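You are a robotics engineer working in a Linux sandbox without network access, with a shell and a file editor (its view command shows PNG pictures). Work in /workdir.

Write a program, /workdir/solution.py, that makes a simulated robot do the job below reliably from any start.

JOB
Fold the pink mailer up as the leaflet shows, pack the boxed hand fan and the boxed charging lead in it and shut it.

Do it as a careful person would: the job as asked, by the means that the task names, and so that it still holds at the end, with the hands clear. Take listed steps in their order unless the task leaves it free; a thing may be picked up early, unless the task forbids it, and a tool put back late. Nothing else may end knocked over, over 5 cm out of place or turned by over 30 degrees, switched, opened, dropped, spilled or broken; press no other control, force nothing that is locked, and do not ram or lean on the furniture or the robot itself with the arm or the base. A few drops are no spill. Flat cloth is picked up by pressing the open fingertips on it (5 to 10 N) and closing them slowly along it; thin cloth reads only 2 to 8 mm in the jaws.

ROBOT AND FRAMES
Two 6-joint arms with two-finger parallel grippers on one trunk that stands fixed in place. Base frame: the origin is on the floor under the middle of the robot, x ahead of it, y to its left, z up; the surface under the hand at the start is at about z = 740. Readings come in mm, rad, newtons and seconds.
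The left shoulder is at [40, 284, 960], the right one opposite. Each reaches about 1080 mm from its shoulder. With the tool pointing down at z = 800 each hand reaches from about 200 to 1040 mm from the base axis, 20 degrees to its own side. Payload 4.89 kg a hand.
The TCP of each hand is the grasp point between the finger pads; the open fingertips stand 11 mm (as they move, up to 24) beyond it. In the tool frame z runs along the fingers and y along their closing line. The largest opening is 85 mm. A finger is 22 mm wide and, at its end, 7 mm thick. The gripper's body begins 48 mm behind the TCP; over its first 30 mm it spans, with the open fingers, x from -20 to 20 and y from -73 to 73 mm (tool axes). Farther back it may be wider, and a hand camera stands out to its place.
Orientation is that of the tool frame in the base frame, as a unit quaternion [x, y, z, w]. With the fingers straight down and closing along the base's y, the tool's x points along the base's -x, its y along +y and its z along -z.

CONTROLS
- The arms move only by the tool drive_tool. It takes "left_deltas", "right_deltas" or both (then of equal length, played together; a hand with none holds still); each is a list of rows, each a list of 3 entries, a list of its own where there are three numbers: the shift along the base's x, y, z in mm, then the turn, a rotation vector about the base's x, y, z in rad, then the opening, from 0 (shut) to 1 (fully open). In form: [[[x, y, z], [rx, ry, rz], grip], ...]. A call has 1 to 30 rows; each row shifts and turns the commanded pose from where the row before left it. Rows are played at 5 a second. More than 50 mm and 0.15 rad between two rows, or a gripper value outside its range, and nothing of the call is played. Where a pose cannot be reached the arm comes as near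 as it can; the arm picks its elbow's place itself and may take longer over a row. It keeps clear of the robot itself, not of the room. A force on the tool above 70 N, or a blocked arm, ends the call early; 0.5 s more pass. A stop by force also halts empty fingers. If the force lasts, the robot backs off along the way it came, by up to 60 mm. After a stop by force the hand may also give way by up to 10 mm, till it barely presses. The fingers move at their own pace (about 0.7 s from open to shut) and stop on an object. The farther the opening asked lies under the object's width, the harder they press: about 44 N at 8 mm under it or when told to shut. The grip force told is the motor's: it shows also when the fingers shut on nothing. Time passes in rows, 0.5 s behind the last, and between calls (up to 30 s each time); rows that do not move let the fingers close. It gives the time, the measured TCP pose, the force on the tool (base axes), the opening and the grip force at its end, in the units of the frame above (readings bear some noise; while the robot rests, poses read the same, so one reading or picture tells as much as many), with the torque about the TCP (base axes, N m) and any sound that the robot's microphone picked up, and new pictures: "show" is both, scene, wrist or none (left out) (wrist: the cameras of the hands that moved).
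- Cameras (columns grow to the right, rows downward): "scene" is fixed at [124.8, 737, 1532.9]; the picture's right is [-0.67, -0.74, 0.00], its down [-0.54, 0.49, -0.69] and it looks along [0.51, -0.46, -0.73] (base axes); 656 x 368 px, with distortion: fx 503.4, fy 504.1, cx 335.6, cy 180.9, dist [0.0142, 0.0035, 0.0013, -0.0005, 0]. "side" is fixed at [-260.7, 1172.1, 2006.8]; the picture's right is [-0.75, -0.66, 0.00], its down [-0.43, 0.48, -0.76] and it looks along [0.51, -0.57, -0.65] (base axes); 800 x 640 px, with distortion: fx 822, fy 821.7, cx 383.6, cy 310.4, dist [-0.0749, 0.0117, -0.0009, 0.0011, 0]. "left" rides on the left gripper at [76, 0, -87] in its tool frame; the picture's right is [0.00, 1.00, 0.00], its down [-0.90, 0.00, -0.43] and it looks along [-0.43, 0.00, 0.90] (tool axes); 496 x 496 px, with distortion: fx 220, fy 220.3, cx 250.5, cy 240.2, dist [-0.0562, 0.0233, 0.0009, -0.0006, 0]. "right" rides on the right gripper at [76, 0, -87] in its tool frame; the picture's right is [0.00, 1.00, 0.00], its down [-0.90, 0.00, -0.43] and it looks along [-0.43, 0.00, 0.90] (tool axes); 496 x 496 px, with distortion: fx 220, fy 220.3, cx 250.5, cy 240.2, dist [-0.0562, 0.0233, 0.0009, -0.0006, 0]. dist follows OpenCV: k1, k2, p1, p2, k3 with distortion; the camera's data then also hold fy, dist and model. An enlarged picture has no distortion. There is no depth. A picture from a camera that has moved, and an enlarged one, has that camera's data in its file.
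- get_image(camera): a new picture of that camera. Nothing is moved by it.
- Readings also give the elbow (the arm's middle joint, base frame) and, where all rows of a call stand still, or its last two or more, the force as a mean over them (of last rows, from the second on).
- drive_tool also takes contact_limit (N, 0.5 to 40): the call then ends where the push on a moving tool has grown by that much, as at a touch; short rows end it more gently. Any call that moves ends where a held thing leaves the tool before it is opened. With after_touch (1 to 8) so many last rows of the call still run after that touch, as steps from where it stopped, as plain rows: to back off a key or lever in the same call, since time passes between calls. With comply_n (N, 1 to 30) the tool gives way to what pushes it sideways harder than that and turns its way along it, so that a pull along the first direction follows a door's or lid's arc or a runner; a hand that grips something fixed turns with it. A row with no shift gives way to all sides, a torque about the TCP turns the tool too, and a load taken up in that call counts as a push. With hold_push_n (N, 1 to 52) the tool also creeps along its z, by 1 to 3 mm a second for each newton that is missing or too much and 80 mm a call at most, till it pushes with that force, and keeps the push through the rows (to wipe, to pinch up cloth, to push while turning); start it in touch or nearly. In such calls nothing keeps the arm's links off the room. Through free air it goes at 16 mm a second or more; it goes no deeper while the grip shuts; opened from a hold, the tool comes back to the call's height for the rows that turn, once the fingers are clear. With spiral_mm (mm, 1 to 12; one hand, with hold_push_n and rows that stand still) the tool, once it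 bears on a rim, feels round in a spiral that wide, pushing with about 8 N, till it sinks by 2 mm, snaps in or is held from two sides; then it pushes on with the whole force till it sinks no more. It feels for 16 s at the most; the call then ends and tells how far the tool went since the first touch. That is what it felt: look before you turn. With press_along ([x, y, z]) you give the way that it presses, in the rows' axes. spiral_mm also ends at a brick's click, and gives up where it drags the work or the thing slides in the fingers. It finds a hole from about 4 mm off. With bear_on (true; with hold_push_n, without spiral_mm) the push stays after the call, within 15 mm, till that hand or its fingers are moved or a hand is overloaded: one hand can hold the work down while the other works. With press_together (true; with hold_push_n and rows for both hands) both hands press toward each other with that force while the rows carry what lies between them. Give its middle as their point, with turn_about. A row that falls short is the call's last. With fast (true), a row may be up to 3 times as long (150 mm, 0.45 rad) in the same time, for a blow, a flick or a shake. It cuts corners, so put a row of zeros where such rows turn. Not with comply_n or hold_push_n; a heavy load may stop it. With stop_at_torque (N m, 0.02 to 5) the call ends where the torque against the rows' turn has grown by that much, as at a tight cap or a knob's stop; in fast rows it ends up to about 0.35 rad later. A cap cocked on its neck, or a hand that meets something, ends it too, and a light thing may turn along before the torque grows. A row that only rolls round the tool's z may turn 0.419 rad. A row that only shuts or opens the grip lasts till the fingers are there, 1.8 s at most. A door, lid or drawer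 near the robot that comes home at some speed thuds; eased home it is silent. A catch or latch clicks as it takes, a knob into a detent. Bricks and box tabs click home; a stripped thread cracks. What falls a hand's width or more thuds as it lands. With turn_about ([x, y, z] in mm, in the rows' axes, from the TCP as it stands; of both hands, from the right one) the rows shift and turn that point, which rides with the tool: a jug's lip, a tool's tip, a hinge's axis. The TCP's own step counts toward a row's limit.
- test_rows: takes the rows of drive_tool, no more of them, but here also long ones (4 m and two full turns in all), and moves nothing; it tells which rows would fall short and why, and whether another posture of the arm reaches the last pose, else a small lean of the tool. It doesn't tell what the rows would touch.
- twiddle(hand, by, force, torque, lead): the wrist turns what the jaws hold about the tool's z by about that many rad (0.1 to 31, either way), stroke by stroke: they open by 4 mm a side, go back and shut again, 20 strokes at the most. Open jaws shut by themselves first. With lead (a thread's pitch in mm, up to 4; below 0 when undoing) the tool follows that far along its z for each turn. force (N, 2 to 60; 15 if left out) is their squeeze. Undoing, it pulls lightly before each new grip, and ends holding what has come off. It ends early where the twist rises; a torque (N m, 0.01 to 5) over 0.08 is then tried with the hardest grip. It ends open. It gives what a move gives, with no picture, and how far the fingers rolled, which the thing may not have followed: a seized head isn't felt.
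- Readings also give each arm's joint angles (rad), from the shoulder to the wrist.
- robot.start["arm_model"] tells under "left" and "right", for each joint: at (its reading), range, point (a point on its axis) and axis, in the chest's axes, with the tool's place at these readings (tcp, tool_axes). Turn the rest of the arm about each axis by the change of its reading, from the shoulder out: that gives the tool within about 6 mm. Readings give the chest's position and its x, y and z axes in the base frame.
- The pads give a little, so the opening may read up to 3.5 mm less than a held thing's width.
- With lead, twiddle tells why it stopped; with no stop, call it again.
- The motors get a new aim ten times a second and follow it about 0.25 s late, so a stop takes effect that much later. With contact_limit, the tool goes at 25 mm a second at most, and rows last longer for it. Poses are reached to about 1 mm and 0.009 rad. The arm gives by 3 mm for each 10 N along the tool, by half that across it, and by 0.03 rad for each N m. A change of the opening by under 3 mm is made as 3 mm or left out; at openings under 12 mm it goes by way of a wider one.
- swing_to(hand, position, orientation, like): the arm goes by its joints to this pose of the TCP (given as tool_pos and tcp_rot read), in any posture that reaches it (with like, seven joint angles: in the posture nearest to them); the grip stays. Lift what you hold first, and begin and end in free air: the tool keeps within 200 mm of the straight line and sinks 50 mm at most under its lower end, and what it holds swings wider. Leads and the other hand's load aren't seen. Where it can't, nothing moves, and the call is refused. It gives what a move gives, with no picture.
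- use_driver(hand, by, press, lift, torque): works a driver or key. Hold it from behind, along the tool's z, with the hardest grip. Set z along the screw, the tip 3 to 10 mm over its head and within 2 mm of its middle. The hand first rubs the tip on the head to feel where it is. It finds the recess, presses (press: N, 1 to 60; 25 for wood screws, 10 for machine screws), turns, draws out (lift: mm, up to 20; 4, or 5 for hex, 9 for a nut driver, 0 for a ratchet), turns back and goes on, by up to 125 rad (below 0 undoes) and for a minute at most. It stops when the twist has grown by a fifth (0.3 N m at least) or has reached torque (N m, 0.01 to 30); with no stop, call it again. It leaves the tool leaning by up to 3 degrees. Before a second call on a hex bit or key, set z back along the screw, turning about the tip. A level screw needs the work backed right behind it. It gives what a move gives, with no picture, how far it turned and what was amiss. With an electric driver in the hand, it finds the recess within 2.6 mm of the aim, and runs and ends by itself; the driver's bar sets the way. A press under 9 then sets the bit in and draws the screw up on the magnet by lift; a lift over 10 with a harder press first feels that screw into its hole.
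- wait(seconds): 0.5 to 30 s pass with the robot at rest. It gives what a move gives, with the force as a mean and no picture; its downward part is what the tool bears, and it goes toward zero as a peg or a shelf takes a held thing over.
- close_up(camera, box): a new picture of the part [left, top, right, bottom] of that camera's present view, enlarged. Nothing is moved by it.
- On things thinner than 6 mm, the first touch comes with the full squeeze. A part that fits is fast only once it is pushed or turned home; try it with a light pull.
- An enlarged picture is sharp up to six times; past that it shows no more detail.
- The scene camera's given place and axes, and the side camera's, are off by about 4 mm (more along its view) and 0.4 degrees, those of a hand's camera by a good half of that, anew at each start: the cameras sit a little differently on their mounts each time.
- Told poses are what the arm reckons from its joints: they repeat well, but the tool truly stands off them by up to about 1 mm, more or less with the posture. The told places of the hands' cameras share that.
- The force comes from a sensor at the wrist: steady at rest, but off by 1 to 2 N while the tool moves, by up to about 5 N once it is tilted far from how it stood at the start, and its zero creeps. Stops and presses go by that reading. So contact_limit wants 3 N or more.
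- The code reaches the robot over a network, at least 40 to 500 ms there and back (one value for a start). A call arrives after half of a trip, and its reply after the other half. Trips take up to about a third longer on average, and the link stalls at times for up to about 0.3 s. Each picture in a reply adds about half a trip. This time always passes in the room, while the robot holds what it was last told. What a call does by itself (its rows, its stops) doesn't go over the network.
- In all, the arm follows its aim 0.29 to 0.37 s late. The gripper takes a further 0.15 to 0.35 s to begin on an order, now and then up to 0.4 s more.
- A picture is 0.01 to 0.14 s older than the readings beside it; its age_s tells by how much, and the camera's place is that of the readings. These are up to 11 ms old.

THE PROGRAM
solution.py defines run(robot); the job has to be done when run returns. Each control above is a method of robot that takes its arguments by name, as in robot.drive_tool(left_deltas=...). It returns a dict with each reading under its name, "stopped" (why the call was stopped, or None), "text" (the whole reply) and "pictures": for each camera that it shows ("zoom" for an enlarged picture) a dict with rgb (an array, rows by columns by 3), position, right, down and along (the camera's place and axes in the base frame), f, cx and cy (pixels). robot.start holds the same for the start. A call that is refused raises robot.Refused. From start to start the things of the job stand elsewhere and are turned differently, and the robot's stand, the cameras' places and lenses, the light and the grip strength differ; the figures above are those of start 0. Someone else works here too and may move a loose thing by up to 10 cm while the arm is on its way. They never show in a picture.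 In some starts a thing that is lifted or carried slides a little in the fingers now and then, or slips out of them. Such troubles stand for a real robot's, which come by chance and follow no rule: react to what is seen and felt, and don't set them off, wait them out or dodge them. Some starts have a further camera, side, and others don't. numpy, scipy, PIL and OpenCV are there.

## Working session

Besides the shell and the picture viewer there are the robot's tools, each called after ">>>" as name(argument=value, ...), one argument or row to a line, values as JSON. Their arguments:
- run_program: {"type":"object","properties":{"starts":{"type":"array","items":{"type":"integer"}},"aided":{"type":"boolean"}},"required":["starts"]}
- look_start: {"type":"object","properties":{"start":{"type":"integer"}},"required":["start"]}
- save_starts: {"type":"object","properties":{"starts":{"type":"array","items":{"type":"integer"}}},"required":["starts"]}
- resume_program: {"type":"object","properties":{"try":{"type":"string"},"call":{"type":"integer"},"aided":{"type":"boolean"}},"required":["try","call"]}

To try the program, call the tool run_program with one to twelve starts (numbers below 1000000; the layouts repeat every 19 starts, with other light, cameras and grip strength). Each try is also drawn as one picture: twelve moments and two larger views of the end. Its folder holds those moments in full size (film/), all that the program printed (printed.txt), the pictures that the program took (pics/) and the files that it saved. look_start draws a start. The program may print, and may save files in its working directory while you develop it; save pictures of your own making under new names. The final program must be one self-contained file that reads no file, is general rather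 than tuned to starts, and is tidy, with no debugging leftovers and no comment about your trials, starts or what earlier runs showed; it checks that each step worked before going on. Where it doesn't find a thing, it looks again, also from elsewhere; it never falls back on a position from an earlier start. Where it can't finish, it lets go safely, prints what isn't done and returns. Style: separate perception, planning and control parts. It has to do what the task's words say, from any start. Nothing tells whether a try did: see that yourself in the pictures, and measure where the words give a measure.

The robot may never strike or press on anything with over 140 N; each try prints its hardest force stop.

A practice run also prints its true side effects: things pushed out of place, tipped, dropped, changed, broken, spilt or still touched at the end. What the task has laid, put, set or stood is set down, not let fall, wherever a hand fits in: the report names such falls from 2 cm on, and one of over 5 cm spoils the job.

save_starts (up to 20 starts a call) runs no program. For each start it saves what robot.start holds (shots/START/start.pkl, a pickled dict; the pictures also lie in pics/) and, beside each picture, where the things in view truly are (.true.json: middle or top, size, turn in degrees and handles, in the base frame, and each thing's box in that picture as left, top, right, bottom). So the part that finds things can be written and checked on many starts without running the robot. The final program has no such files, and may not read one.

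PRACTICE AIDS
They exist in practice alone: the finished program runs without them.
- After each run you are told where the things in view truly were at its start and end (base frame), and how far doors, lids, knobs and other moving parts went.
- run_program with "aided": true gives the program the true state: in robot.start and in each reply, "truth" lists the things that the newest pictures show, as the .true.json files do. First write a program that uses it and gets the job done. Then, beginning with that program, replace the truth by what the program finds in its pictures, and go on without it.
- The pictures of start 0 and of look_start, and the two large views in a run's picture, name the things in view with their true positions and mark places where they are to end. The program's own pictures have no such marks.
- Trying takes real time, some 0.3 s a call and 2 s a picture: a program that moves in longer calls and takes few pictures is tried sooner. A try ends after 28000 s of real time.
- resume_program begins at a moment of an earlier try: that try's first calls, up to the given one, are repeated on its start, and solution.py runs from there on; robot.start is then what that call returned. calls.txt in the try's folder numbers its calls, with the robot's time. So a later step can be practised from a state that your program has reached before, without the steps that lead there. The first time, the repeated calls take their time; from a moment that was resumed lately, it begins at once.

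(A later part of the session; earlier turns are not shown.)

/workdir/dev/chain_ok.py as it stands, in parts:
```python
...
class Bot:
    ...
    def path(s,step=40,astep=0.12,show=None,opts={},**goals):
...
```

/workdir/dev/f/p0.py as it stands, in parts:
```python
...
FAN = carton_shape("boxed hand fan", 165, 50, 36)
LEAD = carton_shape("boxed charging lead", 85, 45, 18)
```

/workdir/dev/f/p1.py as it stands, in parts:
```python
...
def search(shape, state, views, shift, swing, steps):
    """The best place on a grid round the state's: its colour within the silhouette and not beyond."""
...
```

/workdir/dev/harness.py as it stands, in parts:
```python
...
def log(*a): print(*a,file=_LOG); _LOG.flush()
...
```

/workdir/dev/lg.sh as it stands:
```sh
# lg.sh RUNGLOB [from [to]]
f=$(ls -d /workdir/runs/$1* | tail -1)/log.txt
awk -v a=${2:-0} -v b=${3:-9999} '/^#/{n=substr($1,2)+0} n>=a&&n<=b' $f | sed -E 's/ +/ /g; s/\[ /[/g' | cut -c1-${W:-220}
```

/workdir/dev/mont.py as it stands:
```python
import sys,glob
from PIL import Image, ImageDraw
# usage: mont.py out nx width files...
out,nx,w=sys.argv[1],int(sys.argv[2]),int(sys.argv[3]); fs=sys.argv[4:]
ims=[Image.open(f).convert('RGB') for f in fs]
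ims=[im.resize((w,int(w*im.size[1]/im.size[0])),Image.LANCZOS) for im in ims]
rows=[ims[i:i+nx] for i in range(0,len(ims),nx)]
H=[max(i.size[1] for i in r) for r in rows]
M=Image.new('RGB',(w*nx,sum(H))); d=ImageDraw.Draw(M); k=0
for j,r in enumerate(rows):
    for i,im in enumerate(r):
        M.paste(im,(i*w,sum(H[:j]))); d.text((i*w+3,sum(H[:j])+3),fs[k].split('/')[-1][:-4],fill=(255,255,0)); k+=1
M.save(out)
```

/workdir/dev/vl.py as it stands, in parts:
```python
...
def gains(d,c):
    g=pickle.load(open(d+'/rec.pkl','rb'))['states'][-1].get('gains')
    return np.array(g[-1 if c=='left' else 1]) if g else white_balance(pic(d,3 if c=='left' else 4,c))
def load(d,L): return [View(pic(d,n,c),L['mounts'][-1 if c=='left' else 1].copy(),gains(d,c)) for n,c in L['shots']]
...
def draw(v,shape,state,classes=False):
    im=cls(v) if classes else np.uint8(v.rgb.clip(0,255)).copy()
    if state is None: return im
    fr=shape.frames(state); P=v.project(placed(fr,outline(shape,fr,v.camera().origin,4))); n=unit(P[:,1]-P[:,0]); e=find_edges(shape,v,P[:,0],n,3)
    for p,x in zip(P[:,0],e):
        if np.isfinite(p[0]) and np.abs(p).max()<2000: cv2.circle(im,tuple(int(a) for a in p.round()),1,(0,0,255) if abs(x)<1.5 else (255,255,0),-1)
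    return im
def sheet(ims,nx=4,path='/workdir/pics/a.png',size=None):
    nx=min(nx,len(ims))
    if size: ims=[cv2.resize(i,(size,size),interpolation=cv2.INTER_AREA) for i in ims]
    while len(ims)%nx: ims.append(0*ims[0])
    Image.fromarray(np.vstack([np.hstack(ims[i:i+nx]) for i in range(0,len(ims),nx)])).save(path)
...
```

```bash
cd /workdir; mkdir -p dev/v; cp -r dev/f dev/v/043; bash dev/lg.sh 043_start4 98 | sed -E 's/ [a-z_]+:([0-9]+)/ :\1/'
```

```text
#99 188 :1012 R[225 -19 110][0 0 -1]g0 
#100 190 :1015 R[150 123 15][-1 0 -2]g0 
#101 193 :1016 R[92 21 15][1 1 -2]g0 B=88 rB=118
#102 195 :1018 R[195 5 40][0 1 -2]g0 rB=59
#103 198 :1015 R[151 -121 15][0 1 -2]g0 
#104 200 :1016 R[94 -19 18][4 -4 4]g0 rF=116 B=85 rB=66
#105 203 :1018 R[194 -4 40][0 0 -2]g0 rF=58 rB=57
#106 206 :1019 R[199 5 43][0 0 -1]g73 
#107 210 :1020 R[58 5 43][1 1 -1]g73 rF=152 B=73 F=78 rB=151
#108 216 :1021 
#109 220 :1022 R[56 6 34][0 0 -1]g0 rF=90 F=88 rB=89
#110 222 :1023 R[139 -34 178][-1 0 0]g0 
 look#113 :1025 x1 n188 s0.92 [0.2 -0.6 0.1] B=72/72? L=1/0 F=87/88? rB=91/89 rF=90/90 0.5s
== square_walls after #113
#114 228 :1044 R[60 -114 51][-1 0 -1]g0 
#115 229 :1045 R[61 -75 51][0 -1 -1]g0 F=91
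#116 232 :1046 R[95 -115 111][-1 1 -1]g0 F=89
#117 236 :1048 R[140 114 154][0 0 -3]g85 
#118 238 :1050 R[131 79 151][1 1 -1]g3 
#119 240 :844 R[131 79 151][1 0 -1]g3 
#120 243 :1052 R[131 104 144][2 5 2]g4 L=-22
#121 248 :1053 
#122 250 :1054 R[131 73 151][2 0 -1]g3 L=-6
#123 253 :1055 R[133 73 153][0 1 -2]g52 
#124 257 :1056 R[215 22 191][-1 -1 1]g85 
 look#127 :1058 x1 n191 s0.91 [0.6 -0.6 0.1] B=88/72? L=-5/-7? F=88/89? 0.4s
== roll the side walls over after #127
== fold_side_wall 1 after #127
#128 261 :790 R[227 3 93][0 0 0]g85 
 look#131 :791 x1 n133 s0.81 [0.6 -0.7 0.1] 0.1s
#132 265 :872 R[226 3 7][0 0 1]g85 
#133 268 :873 R[227 3 2][-1 -1 0]g85 
#134 270 :902 R[219 1 2][6 1 2]g85 
#135 271 :905 R[219 1 2][9 2 2]g86 
#136 274 :906 R[190 1 62][4 0 3]g86 rI=37 rR=17
#137 275 :907 R[227 0 6][0 0 1]g85 rI=13 rR=1
#138 278 :1079 R[63 1 130][1 -1 2]g43 rI=35 rR=15 rW=80
#139 280 :1081 R[192 0 93][0 0 0]g42 rI=16 rR=4 rW=36
#140 282 :1132 R[216 21 190][-1 0 0]g85 
 look#143 :1134 x1 n180 s0.87 [0.9 -0.6 0.1] rW=38/36 rI=16/16 0.4s
== roll_side_flap 1 after #143
#144 288 :1097 R[236 -3 61][0 0 -2]g60 
#145 291 :1100 R[101 -3 98][2 1 0]g60 z=743 rI=33 rR=16 rW=90
#146 293 :1100 R[91 -3 48][-1 1 2]g52 rI=38 rR=87 rW=88
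#147 296 :1113 R[93 -3 16][2 -1 5]g36 z=741 rI=58 rR=99 rW=90 B=88
#148 298 :1114 R[103 -3 16][-5 0 6]g14 rI=106 rR=70
#149 300 :1115 R[105 -3 16][-2 1 7]g9 rI=110
#150 303 :1116 R[105 -2 14][-1 0 0]g10 rI=103 rR=77
#151 304 :1118 R[105 -3 8][-2 1 0]g10 rI=100 rR=80
#152 305 :1118 R[105 -2 6][-3 2 3]g10 !! {'heard': 'click, click'}
#153 306 :1118 R[104 -2 6][-2 0 8]g10 
#154 308 :1118 R[104 -3 6][-1 -1 14]g10 rI=97 rR=82
#155 309 :1118 R[104 -2 5][0 -5 20]g10 rI=92 rR=87
#156 311 :1121 R[105 -2 5][2 -3 19]g9 
#157 314 :1122 R[105 -2 6][-1 1 3]g22 
#158 315 :1123 R[105 -3 20][0 0 1]g22 
#159 318 :844 R[105 -2 20][-1 2 1]g10 
#160 319 :837 L[-214 -1 91][0 0 0]g85 
#162 323 :1159 L[-235 -10 110][0 0 0]g85 
== fold_side_wall -1 after #162
#163 326 :790 L[-226 -1 91][0 0 0]g85 x=612
 look#166 :791 x1 n134 s0.70 [-0.9 1.3 -0.3] 0.1s
#167 330 :872 L[-228 0 5][0 -1 0]g85 
#168 333 :873 L[-228 0 2][0 -1 1]g85 
#169 335 :902 L[-221 1 3][-4 -1 2]g85 
#170 336 :905 L[-221 1 2][-9 0 2]g86 y=193
#171 338 :906 L[-192 1 63][-5 -1 3]g85 lR=21 lI=31
#172 340 :907 L[-228 2 6][-1 0 0]g85 y=195 lR=5 lI=10
#173 343 :1079 L[-64 1 130][-2 0 1]g43 lR=18 lW=84 lI=26
#174 345 :1081 L[-191 2 94][0 0 0]g42 lR=8 lW=37 lI=13
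#175 348 :1132 L[-216 22 190][0 0 0]g85 
 look#178 :1134 x1 n169 s0.73 [-0. 1.2 -0.4] lW=38/37? lI=16/13 0.3s
== roll_side_flap -1 after #178
#179 353 :1097 L[-237 -1 63][-1 0 0]g59 
#180 357 :1100 L[-103 -4 98][-3 0 1]g59 lR=20 lW=90 lI=27
#181 359 :1100 L[-92 -2 49][1 0 2]g52 lR=93 lW=88 lI=30
#182 361 :1113 L[-94 -4 26][2 0 1]g36 lR=98 lI=54 lF=90 !! {'stopped': 'stopped in row 7 (left hand): the held thing left the tool; the commanded pose is now the measured one'}
#183 362 :1113 L[-94 -3 16][0 -1 6]g36 lW=90 lI=57
#184 366 :1114 L[-106 -4 14][0 -1 0]g14 lR=80 lI=100 !! {'stopped': 'stopped in row 9 (left hand): the held thing left the tool; the commanded pose is now the measured one'}
#185 367 :1114 L[-106 -4 14][0 -1 0]g11 
#186 369 :1115 L[-106 -4 14][-1 -1 0]g10 lR=81 !! {'heard': 'click, click'}
#187 371 :1116 L[-106 -4 14][0 -1 0]g10 lI=98
#188 372 :1118 L[-105 -3 8][0 0 1]g10 
#189 373 :1118 L[-105 -3 7][-1 -1 4]g10 lR=83 lI=97
#190 375 :1118 L[-105 -3 6][-1 -3 10]g10 
#191 376 :1118 L[-106 -3 6][2 -3 17]g10 lR=87 lI=92
#192 377 :1118 L[-106 -2 5][2 -4 22]g10 lR=90 lI=89
#193 379 :1121 L[-106 -2 5][1 -2 21]g10 
#194 382 :1122 L[-106 -2 6][0 -1 2]g21 
#195 383 :1123 L[-106 -3 20][-1 0 0]g21 
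#196 386 :844 L[-106 -3 20][0 0 0]g10 
#197 388 :836 L[-106 -3 21][0 0 0]g34 
#198 389 :837 L[-106 -3 92][0 0 0]g34 
#200 394 :836 R[105 -3 21][0 0 0]g34 
#201 395 :837 R[105 -3 92][0 1 0]g34 
#203 398 :1163 L[-217 22 190][0 0 0]g85 R[214 19 190][0 0 1]g85 
 look#206 :1164 x1 n207 s0.94 [0.8 0.9 -0. ] L=-10/-7? 0.3s
== make room to pack after #206
#207 402 :1405 R[315 69 370][0 1 0]g85 
 sight#209 lead 1 [671.7 -284.5 -66.4] [-1.3 -0.5 -0.4]
 sight#211 fan 1 [913.4 -217.4 2.5] [-0.6 -2.4 -0.5]
#212 408 :790 L[-105 -14 109][0 -1 0]g51 
 look#215 :791 x1 n167 s0.63 [1.6 0.1 -0.1] 0.3s
#216 411 :856 L[-104 -13 52][0 0 0]g51 
#217 414 :844 L[-106 -13 48][0 0 0]g10 
#218 417 :860 L[-106 -13 48][0 -1 -1]g10 x=645 y=89 B=89
#219 419 :836 L[-106 -13 49][0 0 0]g34 
#220 420 :837 L[-106 -13 92][0 0 0]g34 
 look#224 :863 x1 n255 s0.73 [1.4 1.4 -0.9] 0.1s
#225 425 :1409 L[-216 25 191][0 0 0]g85 
== pack the boxed charging lead after #225
#226 429 :1254 R[278 -22 130][0 0 1]g85 
== pick_up 4 after #226
#227 430 :1204 R[374 27 119][0 0 0]g85 
 sight#229 lead 1 [672. -284.2 -66.1] [-1. -0.2 -0.1]
#230 434 :1204 R[372 28 60][1 0 1]g85 
 sight#232 lead 1 [672.2 -284.6 -66.3] [-0.8 -0.6 -0.3]
#233 438 :1209 R[373 27 14][0 1 1]g85 
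#234 441 :1210 R[372 28 3][0 0 1]g44 
#235 443 :1212 R[373 27 103][0 1 0]g44 lead[672 -284 849 114 0]
#236 444 :1233 R[278 -22 103][-1 -1 0]g44 lead[623 -189 849 90 0]
 look#238 :1235 x1 n99 s0.93 [0.6 0.8 -0.5] 0.1s
#239 449 :1236 R[-2 1 92][0 0 0]g44 lead[646 90 837 90 0]
#240 453 :1239 R[-2 1 6][0 0 2]g44 lead[646 91 752 90 0] !! {'stopped': "stopped in row 18 (right hand): the force on the tool changed by as much as was asked; the commanded pose now lies on the row's line, as 
#241 456 :1259 R[-2 1 8][0 0 1]g55 
#242 457 :1261 R[-2 1 33][-1 0 0]g55 
#243 458 :1263 R[-1 2 109][0 0 0]g55 
 sight#245 lead 1 [645.6 91.7 89.6] [-0.4 0.7 -0.4]
#246 464 :1278 R[-3 -40 91][0 0 0]g51 
#247 468 :1279 R[-3 -40 8][0 0 1]g51 
#248 470 :1280 R[-2 0 8][0 0 0]g51 lead[679 90 752 90 0]
#249 474 :1281 R[-3 -29 120][0 1 1]g51 
 sight#251 lead 1 [678.5 91.1 -90.6] [-0.5 1.1 -0.6]
== pack the boxed hand fan after #251
#252 478 :1254 R[279 -21 130][0 0 1]g85 
== pick_up 20 after #252
#253 482 :1204 R[306 269 119][0 0 0]g85 
 sight#255 fan 1 [913.5 -214.9 2.8] [-0.5 0.1 -0.2]
#256 485 :1204 R[304 268 60][0 0 1]g85 
 sight#258 fan 1 [913.6 -214.8 2.9] [-0.4 0.2 -0.1]
#259 490 :1209 R[304 269 30][0 0 1]g85 
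#260 492 :1210 R[304 268 19][-1 1 1]g49 
#261 494 :1212 R[304 269 119][0 0 -1]g49 fan[914 -215 858 -177 0]
#262 498 :1233 R[279 -21 120][-1 0 -1]g49 fan[624 -190 858 -90 0]
 look#264 :1235 x1 n91 s0.85 [0.2 1.2 -0.8] 0.1s
#265 502 :1236 R[-1 -4 105][0 0 -1]g49 fan[641 90 843 -90 0]
#266 507 :1239 R[-1 -16 27][0 0 1]g49 fan[629 90 766 -90 12] !! {'stopped': "stopped in row 18 (right hand): the force on the tool changed by as much as was asked; the commanded pose now lies on the row's line, a
#267 509 :1259 R[-1 -15 29][0 0 1]g61 fan[627 90 761 -90 0]
#268 510 :1261 R[-1 -10 54][0 1 0]g61 L=-9
#269 512 :1263 R[-1 -12 111][0 0 0]g61 
 sight#271 fan 1 [626.1 90. 89.4] [-0.9 -0. -0.6]
== bend the tuck flap after #271
#272 515 :790 R[138 -37 190][0 1 0]g85 
 look#275 :791 x1 n235 s0.85 [0.3 0.6 -0.8] L=-12/-9 0.2s
#276 520 :1309 L[-106 -13 49][1 -1 0]g43 R[43 100 244][0 1 0]g59 
#277 523 :844 L[-106 -13 46][-1 -1 2]g10 lI=91
#278 526 :844 R[39 100 240][0 1 -1]g3 L=-12 T=7
#279 532 :1313 R[40 86 196][-1 2 2]g3 B=86 L=-20 T=112
#280 537 :1314 
#281 539 :1315 R[39 56 225][0 2 0]g3 B=90 L=-8 T=65
#282 542 :1317 L[-105 -15 48][0 -1 0]g39 R[40 55 225][0 1 -3]g38 lR=89
#283 544 :1318 L[-216 20 191][1 0 0]g85 R[180 -51 251][0 0 -1]g51 
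== shut the lid after #283
== fold_wings after #283
#284 548 :1335 L[-175 -19 229][0 0 0]g51 R[175 -20 228][0 0 0]g51 
 look#287 :1336 x1 n317 s0.80 [-0.3 -0.4 0.1] L=-10/-9 lG=1/0 rG=1/0 0.3s
#288 552 :1338 L[-147 84 165][0 0 0]g51 R[148 84 164][0 1 0]g51 
#289 555 :844 L[-146 84 162][0 -1 0]g3 R[147 84 160][1 1 0]g3 L=-11
#290 559 :1341 L[-92 37 171][-2 -2 0]g3 R[91 33 170][2 0 0]g3 y=87 lG=96 rG=97 T=63 fan[626 87 761 -90 0]
#291 563 :1342 L[-92 -30 103][-1 2 2]g3 R[90 -31 99][2 2 -3]g3 x=647
#292 566 :1352 R[90 -31 99][0 2 -1]g17 rG=90
#293 570 :1353 R[188 -73 190][0 0 0]g17 rG=88 L=45
#294 573 :1369 R[23 -33 145][0 0 0]g80 
#295 575 :1352 L[-93 -30 100][1 -1 -1]g17 lG=90
#296 580 :1353 L[-192 -71 191][0 0 0]g17 L=44 fan[623 88 761 -91 0]
#297 582 :1376 R[22 -23 126][0 -1 2]g53 L=48 T=110 !! {'stopped': 'stopped in row 10 (right hand): the held thing left the tool; the commanded pose is now the measured one'}
#298 584 :1376 R[23 -23 126][-2 -1 2]g55 
#299 586 :1376 R[24 -30 111][-1 -1 3]g55 L=56
#300 587 :1376 R[24 -33 101][0 0 3]g56 L=62
#301 589 :1376 R[23 -54 97][1 4 3]g85 L=67 T=104
#302 590 :1376 R[23 -59 88][-2 2 3]g85 L=76 T=100
#303 592 :1376 R[23 -61 83][0 0 3]g85 L=82 T=96
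#304 593 :1376 R[24 -62 72][0 0 4]g85 L=90 T=90
#305 602 :1380 
#306 603 :1381 R[24 -62 170][0 1 1]g85 
#307 605 :1382 L[-142 -36 191][1 0 0]g85 R[139 -36 189][-1 1 1]g85 
#308 608 :1385 
 look#311 :1386 x1 n256 s0.81 [-0.2 -0.4 0.1] L=90/90? T=90/90? lG=90/89 rG=90/89 0.4s
#312 612 :1399 L[-142 -36 191][1 0 0]g85 
#313 614 :1401 L[-142 -36 301][0 -1 0]g85 
#314 616 :1399 R[139 -36 189][0 1 0]g85 
#315 617 :1401 R[139 -36 300][0 1 0]g85 
```

View /workdir/runs/043_start4/film.png

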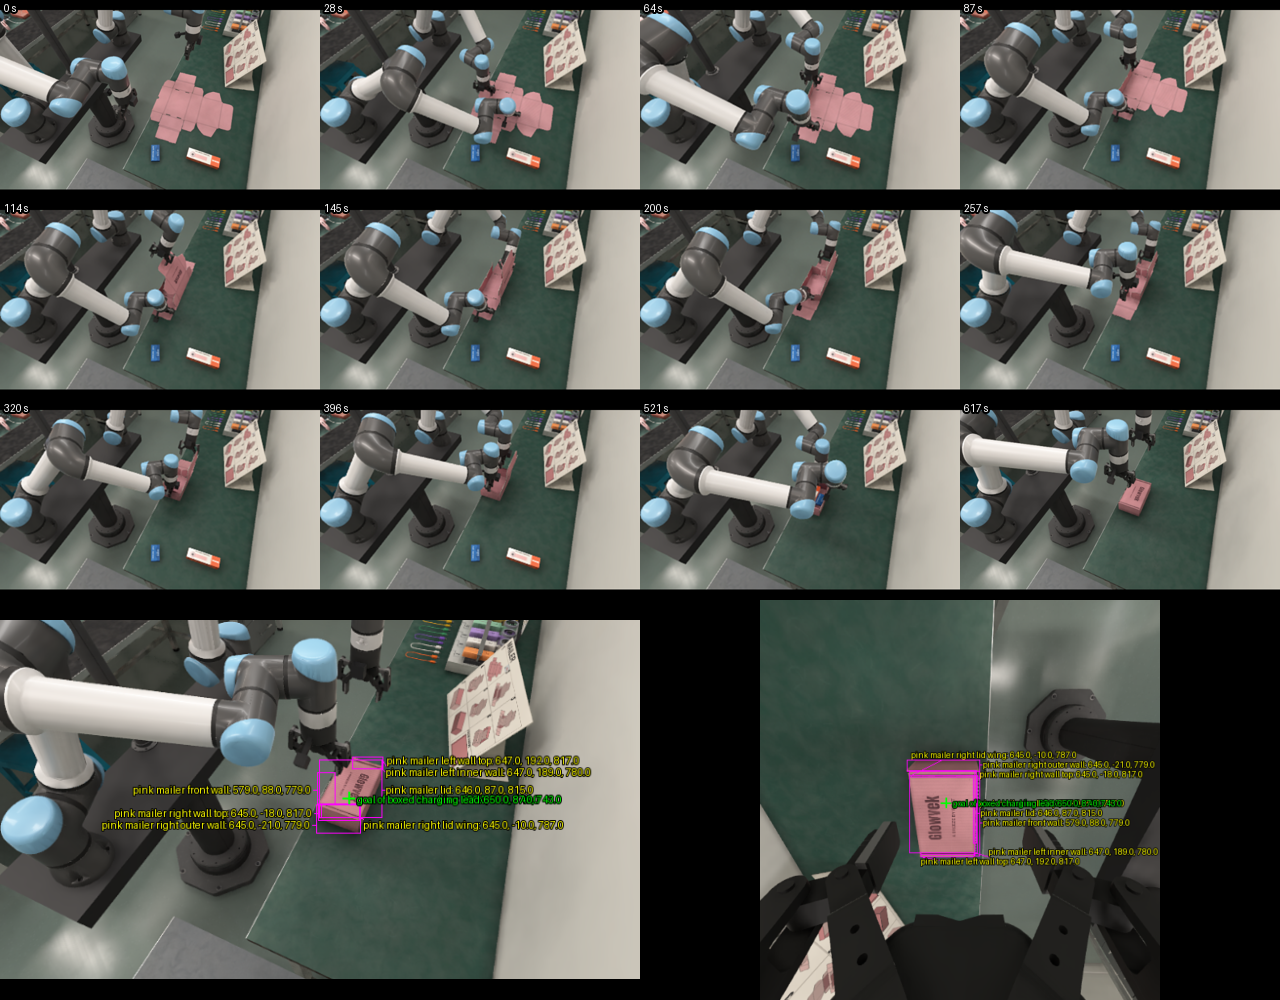

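```bash
cd /workdir; cat > dev/sm.sh <<'E'
# short summary of runs: sm.sh RUNPREFIX
for d in /workdir/runs/$1*; do echo "--- $(basename $d): $(head -c 300 $d/printed.txt)"; python3 - $d <<'P'
import sys,re
out=[]
for l in open(sys.argv[1]+'/log.txt'):
    if l.startswith('=='): out.append('|'+''.join(w[0] for w in re.split('[ _]',l[3:].split(' after')[0]))+l.split()[-1])
    m=re.search(r'look#(\d+) \S+ x(\d+) n(\d+) s([\d.]+) \[(.*?)\](.*) [\d.]+s',l)
    if m:
        e=max(abs(float(x)) for x in m[5].split()); odd=int(m[2])>1 or float(m[4])<0.65 or e>2.2
        if odd: out.append(f'(#{m[1]} x{m[2]} n{m[3]} s{m[4]} e{e})')
        if m[6].strip(): out.append(m[6].strip().replace('=','').replace(' ',','))
    m=re.search(r'sight#(\d+) (\w+) (\d+) (.*)',l)
    if m and int(m[3])>1: out.append(f'(#{m[1]} {m[2]} x{m[3]})')
    if '!!' in l and 'click' not in l and 'as much as' not in l and not ('held thing' in l and not re.search('carry|pick|pack|slide|tuck_f|wings',l)): out.append('!!'+l.split()[0]+l.split()[2]+l.split('!!')[1][13:90])
print(' '.join(out))
P
done
E
bash dev/sm.sh 043
```

```text
--- 043_start11: The mailer is folded, packed and shut.
|ftm#0 |ftfwu#8 F86/87 |mrtf#34 |ftbwu#47 (#75 x1 n189 s0.60 e0.3) B88/89?,L1/0,F84/85? |ftei#75 |fe-#75 B74/74?,L0/0,F85/88?,lB91/89,lF90/91 |fe1#98 B73/73?,L1/0,F86/87?,rB91/90,rF90/90 |sw#113 B87/86?,L-7/-7?,F87/88? |rtswo#127 |fsw1#127 rW37/35,rI15/18 |rsf1#143 |fsw-#163 (#167 x1 n117 s0.63 e1.8) lW38/38?,lI15/14 |rsf-#179 L-7/-8? |mrtp#205 (#223 x1 n255 s0.67 e2.3) |ptbcl#224 |pu4#225 |ptbhf#250 |pu2#251 (#260 fan x3) !!#266pick_up:1212'stopped in row 5 (right hand): the held thing left the tool; the commanded p |pu2#272 |bttf#291 L-9/-8 |stl#303 |fw#303 L-10/-8?,lG1/0,rG1/0 L90/90?,T90/89?,lG90/89,rG90/89
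--- 043_start13: The mailer is folded, packed and shut.
|ftm#0 |ftfwu#8 F85/88 |mrtf#34 |ftbwu#47 B90/89?,L4/6,F81/85? |ftei#75 |fe-#75 B74/74?,L5/6,F88/88?,lB91/90,lF90/93 |fe1#98 B72/72?,L5/6,F82/83?,rB91/88,rF91/90 |sw#113 B87/88?,L-7/-7?,F89/89? |rtswo#127 |fsw1#127 rW36/35,rI16/19 |rsf1#143 |fsw-#163 (#167 x1 n95 s0.62 e1.1) lW36/35?,lI16/14 |rsf-#179 L-7/-8? |mrtp#206 (#224 x1 n227 s0.64 e0.9) |ptbcl#225 |pu4#226 |ptbhf#251 |pu2#252 !!#265carry_in:1233'stopped in row 8 (right hand): the held thing left the tool; the commanded p |pu2#271 !!#280pick_up:1212'stopped in row 5 (right hand): the held thing left the tool; the commanded p |pu2#286 |bttf#305 L-8/-8 |stl#317 |fw#317 L-11/-9,lG0/0,rG2/-0 L90/90?,T90/90?,lG90/89,rG90/89
--- 043_start4: The mailer is folded, packed and shut.
|ftm#0 |ftfwu#8 F85/88 |mrtf#34 |ftbwu#47 B87/89?,L3/0,F83/86? |ftei#75 |fe-#75 B74/74?,L0/0,F88/89?,lB91/90,lF90/92 |fe1#98 B72/72?,L1/0,F87/88?,rB91/89,rF90/90 |sw#113 B88/72?,L-5/-7?,F88/89? |rtswo#127 |fsw1#127 rW38/36,rI16/16 |rsf1#143 |fsw-#162 lW38/37?,lI16/13 |rsf-#178 L-10/-7? |mrtp#206 (#215 x1 n167 s0.63 e1.6) |ptbcl#225 |pu4#226 |ptbhf#251 |pu2#252 |bttf#271 L-12/-9 |stl#283 |fw#283 L-10/-9,lG1/0,rG1/0 L90/90?,T90/90?,lG90/89,rG90/89
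```

```bash
cd /workdir; W=170 bash dev/lg.sh 043_start11 251 316 | sed -E 's/ [a-z_]+:([0-9]+)/ :\1/'; W=170 bash dev/lg.sh 043_start13 260 330 | grep -e fan -e '!!' | sed -E 's/ [a-z_]+:([0-9]+)/ :\1/'
```

```text
#251 496 :1254 R[280 -25 130][0 0 -1]g85 
== pick_up 20 after #251
#252 498 :1204 R[236 -50 120][0 0 0]g85 
#257 503 :1178 R[237 -50 139][0 0 -1]g85 
#258 508 :1179 R[304 7 370][0 0 -1]g85 
 sight#260 fan 3 [624.2 -52.1 -40.2] [-0.8 -0.1 -0.2]
#261 515 :1204 R[237 -49 59][0 1 -1]g85 
 sight#263 fan 1 [624.6 -52. -40.2] [-0.4 -0. -0.2]
#264 520 :1209 R[236 -49 29][1 0 -1]g85 
#265 523 :1210 R[236 -49 19][1 0 1]g49 
#266 525 :1212 R[236 -49 96][1 0 -1]g0 !! {'stopped': 'stopped in row 5 (right hand): the held thing left the tool; the commanded pose is now the measured one'}
#267 528 :1259 R[236 -49 102][1 0 -1]g61 
#268 529 :1261 R[237 -49 126][1 0 -1]g61 
#269 530 :1263 R[237 -49 111][0 0 0]g61 
 sight#271 fan 1 [624.2 -53.6 -40.8] [0.2 -0.6 0.2]
#272 534 :1254 R[279 -24 130][0 0 -1]g85 
== pick_up 20 after #272
#273 537 :1204 R[238 -48 120][1 0 -1]g85 
 sight#275 fan 1 [624.4 -53.4 -40.8] [0.4 -0.4 0.2]
#276 540 :1204 R[238 -49 61][0 0 0]g85 
 sight#278 fan 1 [624.2 -53.3 -40.8] [0.2 -0.3 0.2]
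#279 545 :1209 R[238 -49 31][0 0 0]g85 
#280 548 :1210 R[238 -49 21][1 1 -1]g49 
#281 550 :1212 R[237 -49 121][1 0 -2]g49 fan[624 -53 858 -41 0]
#282 552 :1233 R[280 -23 121][0 0 -2]g49 fan[650 -96 858 -91 0]
 look#284 :1235 x1 n96 s0.82 [-1.7 0.4 -0.5] 0.1s
#285 557 :1236 R[0 -6 106][0 0 -2]g49 fan[667 184 843 -91 0]
#286 562 :1239 R[0 -18 28][0 0 0]g49 fan[655 184 766 -91 12] !! {'stopped': "stopped in row 18 (right hand): the force on the tool changed by as much as was asked
#287 564 :1259 R[0 -18 30][0 0 0]g60 fan[652 184 761 -90 0]
#288 565 :1261 R[0 -12 55][0 0 0]g60 
#289 566 :1263 R[0 -13 110][1 0 -1]g60 
 sight#291 fan 1 [651.6 184.2 89.6] [-0.4 0.2 -0.4]
== bend the tuck flap after #291
#292 571 :790 R[138 -38 190][1 0 -1]g85 
 look#295 :791 x1 n257 s0.85 [-1.1 0.1 -0.2] L=-9/-8 0.2s
#296 577 :1309 L[-105 -16 48][0 1 0]g42 R[43 91 246][0 0 -2]g59 
#297 580 :844 L[-106 -16 46][-1 0 0]g10 lI=92
#298 583 :844 R[40 91 242][0 0 -2]g3 B=89 L=-10 T=7
#299 588 :1313 R[40 86 196][-3 2 0]g3 B=86 L=-20 T=112
#300 594 :1314 
#301 596 :1315 R[40 54 225][-2 3 -1]g3 B=90 L=-8 T=65
#302 598 :1317 L[-106 -16 48][1 1 -1]g38 R[40 54 226][-1 2 -4]g38 lR=88
#303 602 :1318 L[-215 19 190][1 -1 -1]g85 R[178 -52 250][0 0 -1]g51 
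== shut the lid after #303
== fold_wings after #303
#304 606 :1335 L[-175 -21 228][0 0 0]g51 R[174 -23 227][0 0 -1]g51 
 look#307 :1336 x1 n309 s0.77 [-0.1 0.1 0.1] L=-10/-8? lG=1/0 rG=1/0 0.4s
#308 611 :1338 L[-147 82 164][1 -1 0]g51 R[147 83 163][0 0 0]g51 
#309 614 :844 L[-146 82 161][2 0 0]g3 R[145 82 160][0 -1 -1]g3 L=-10
#310 618 :1341 L[-92 35 170][-4 0 0]g3 R[91 35 169][3 1 -1]g3 y=182 lG=96 rG=96 T=64
#311 623 :1342 L[-91 -30 101][-6 2 -1]g3 R[92 -30 100][0 5 -3]g3 F=90 fan[646 183 761 -90 0]
#312 625 :1352 R[91 -30 99][-1 3 -3]g17 rG=90
#313 630 :1353 R[189 -72 190][0 0 -1]g17 L=45 rG=88 lead[701 181 752 -90 0]
#314 632 :1369 R[23 -32 145][0 0 0]g80 
#315 635 :1352 L[-92 -31 100][-4 -1 -2]g17 lG=89 L=44
#316 639 :1353 L[-190 -71 191][1 -1 0]g17 
#264 470 :1212 R[386 -162 120][0 0 -1]g50 fan[482 -298 858 -160 0]
#265 472 :1233 R[315 -71 117][0 0 0]g0 fan[547 -248 758 -128 0] !! {'stopped': 'stopped in row 8 (right hand): the held thing left the tool; the commanded pose is
 sight#270 fan 1 [546. -247.3 52.1] [-1. 0.7 0.1]
 sight#274 fan 1 [545.9 -247.4 52.1] [-1.1 0.6 0.1]
 sight#277 fan 1 [546.1 -247.5 52.2] [-0.9 0.5 0.2]
#280 494 :1212 R[336 -99 93][0 -1 1]g14 !! {'stopped': 'stopped in row 5 (right hand): the held thing left the tool; the commanded pose is now the measured one'}
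 sight#285 fan 1 [548.3 -248.6 51. ] [-0.7 0.4 -0. ]
 sight#289 fan 1 [548.6 -248.7 50.9] [-0.4 0.3 -0.1]
 sight#292 fan 1 [548.5 -248.4 50.9] [-0.5 0.6 -0.1]
#295 516 :1212 R[338 -96 120][0 0 -1]g49 fan[548 -249 858 -129 0]
#296 518 :1233 R[279 -25 119][0 -1 -1]g49 fan[619 -191 858 -91 0]
#299 522 :1236 R[-1 -6 104][0 0 0]g49 fan[638 89 836 -91 0]
#300 526 :1239 R[0 -18 33][0 -1 2]g49 fan[624 89 766 -91 12] !! {'stopped': "stopped in row 18 (right hand): the force on the tool changed by as much as was asked
#301 529 :1259 R[0 -18 36][0 0 0]g60 fan[622 89 761 -91 0]
 sight#305 fan 1 [621.1 96.2 88.8] [-0.9 7.2 -0.2]
#324 577 :1341 L[-93 37 170][-4 1 0]g3 R[90 36 170][4 0 1]g3 rG=98 T=63 lG=96 fan[621 86 761 -90 0] lead[675 86 752 90 0]
#325 581 :1342 L[-92 -30 102][-4 0 4]g3 R[90 -32 99][3 -2 1]g3 x=646 fan[618 87 761 -91 0]
#330 597 :1353 L[-192 -68 190][0 0 0]g17 L=42 T=66 fan[614 86 761 -91 0] lead[672 86 752 89 0]
```

```bash
cd /workdir; python3 - <<'E'
import sys; sys.argv=['']; sys.path.insert(0,'dev')
from vl import *
ims=[]
for run,n in (('043_start11',254),('043_start13',305),('043_start4',271),('043_start4',251)):
    d='/workdir/runs/'+run; R=pickle.load(open(d+'/rec.pkl','rb')); L=[l for l in R['sights'] if any(k==n for k,_ in l['shots'])][0]
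    v=load(d,dict(L,shots=[s for s in L['shots'] if s[0]==n]))[0]; sh=FAN if 'fan' in L['shape'] else LEAD
    ims+=[draw(v,sh,L['after']),draw(v,sh,None,True)]
sheet(ims,size=400)
E
```

```text
(no output)
```

View /workdir/pics/a.png

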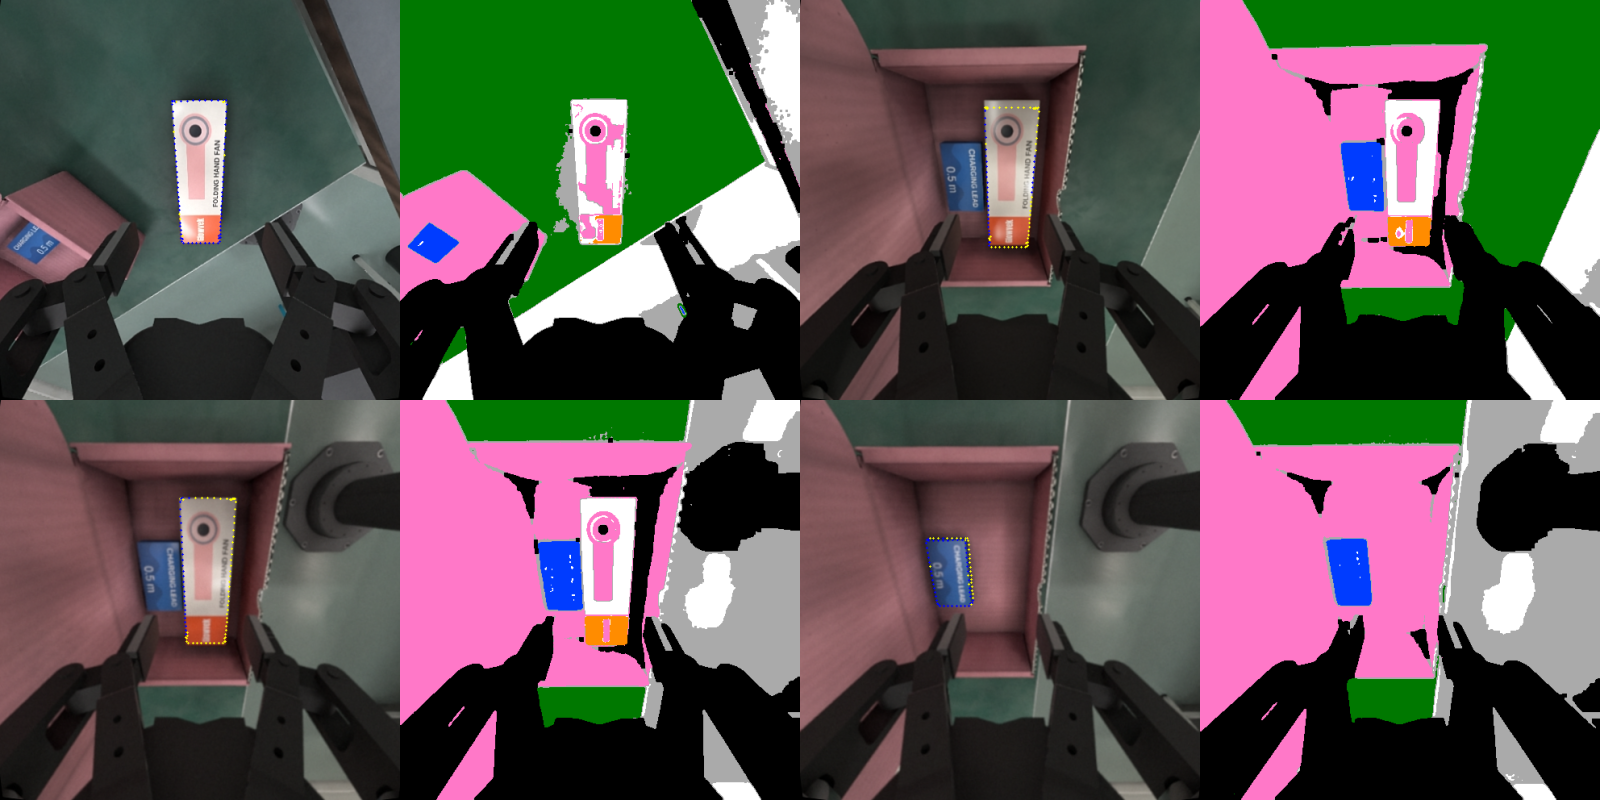

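```bash
cd /workdir; python3 - <<'E'
import sys; sys.argv=['']; sys.path.insert(0,'dev')
from vl import *
for run,n,pts in (('043_start11',254,[(188,228),(196,228),(215,228),(197,180),(210,115),(70,200),(40,190),(350,250),(160,180)]),('043_start13',305,[(195,235),(222,235),(208,180),(230,108),(245,150),(200,92),(160,110),(50,150),(300,270),(130,250)])):
    d='/workdir/runs/'+run; R=pickle.load(open(d+'/rec.pkl','rb')); L=[l for l in R['sights'] if any(k==n for k,_ in l['shots'])][0]
    v=load(d,dict(L,shots=[s for s in L['shots'] if s[0]==n]))[0]; G=gains(d,'right'); print(G)
    for x,y in pts:
        c=v.rgb[int(y*1.24)-1:int(y*1.24)+2,int(x*1.24)-1:int(x*1.24)+2].mean((0,1)); r,g,b=c*G; print((x,y),c,round((r-g)/(r+g+20),2),round((b-g)/(b+g+20),2))
E
grep -h -A12 "pack the boxed hand" runs/043_start4/log.txt | head -0; python3 dev/mont.py pics/a.png 4 400 $(for n in 1 2 3 6 7 8 9 10; do ls shots/$n/pics/*right.png; done)
```

```text
[1. 1. 1.]
(188, 228) [254.9 229.4 220.5] 0.06 -0.02
(196, 228) [248.5 164.9 148.3] 0.2 -0.05
(215, 228) [255.  121.6  87.2] 0.34 -0.15
(197, 180) [242.  183.1 184.7] 0.14 0.0
(210, 115) [242.4 237.8 232.5] 0.02 -0.01
(70, 200) [112.1  75.3  80.1] 0.19 0.03
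(40, 190) [117.4  79.   83.7] 0.19 0.02
(350, 250) [118.2 134.4 130.8] -0.05 -0.01
(160, 180) [72.3 87.  83.3] -0.07 -0.02
[1.  1.  1.1]
(195, 235) [195.5 103.9  82. ] 0.29 -0.08
(222, 235) [191.3  86.   59.1] 0.36 -0.14
(208, 180) [219.6 165.7 159. ] 0.13 0.01
(230, 108) [143.5 135.4 125.4] 0.03 -0.01
(245, 150) [43.5 22.3 22.3] 0.25 0.02
(200, 92) [47.6 28.9 29.7] 0.2 0.03
(160, 110) [78.1 50.8 53. ] 0.18 0.04
(50, 150) [115.1  78.3  79.5] 0.17 0.03
(300, 270) [19. 19. 17.] 0.0 -0.02
(130, 250) [52.9 48.4 46.4] 0.04 0.01
```

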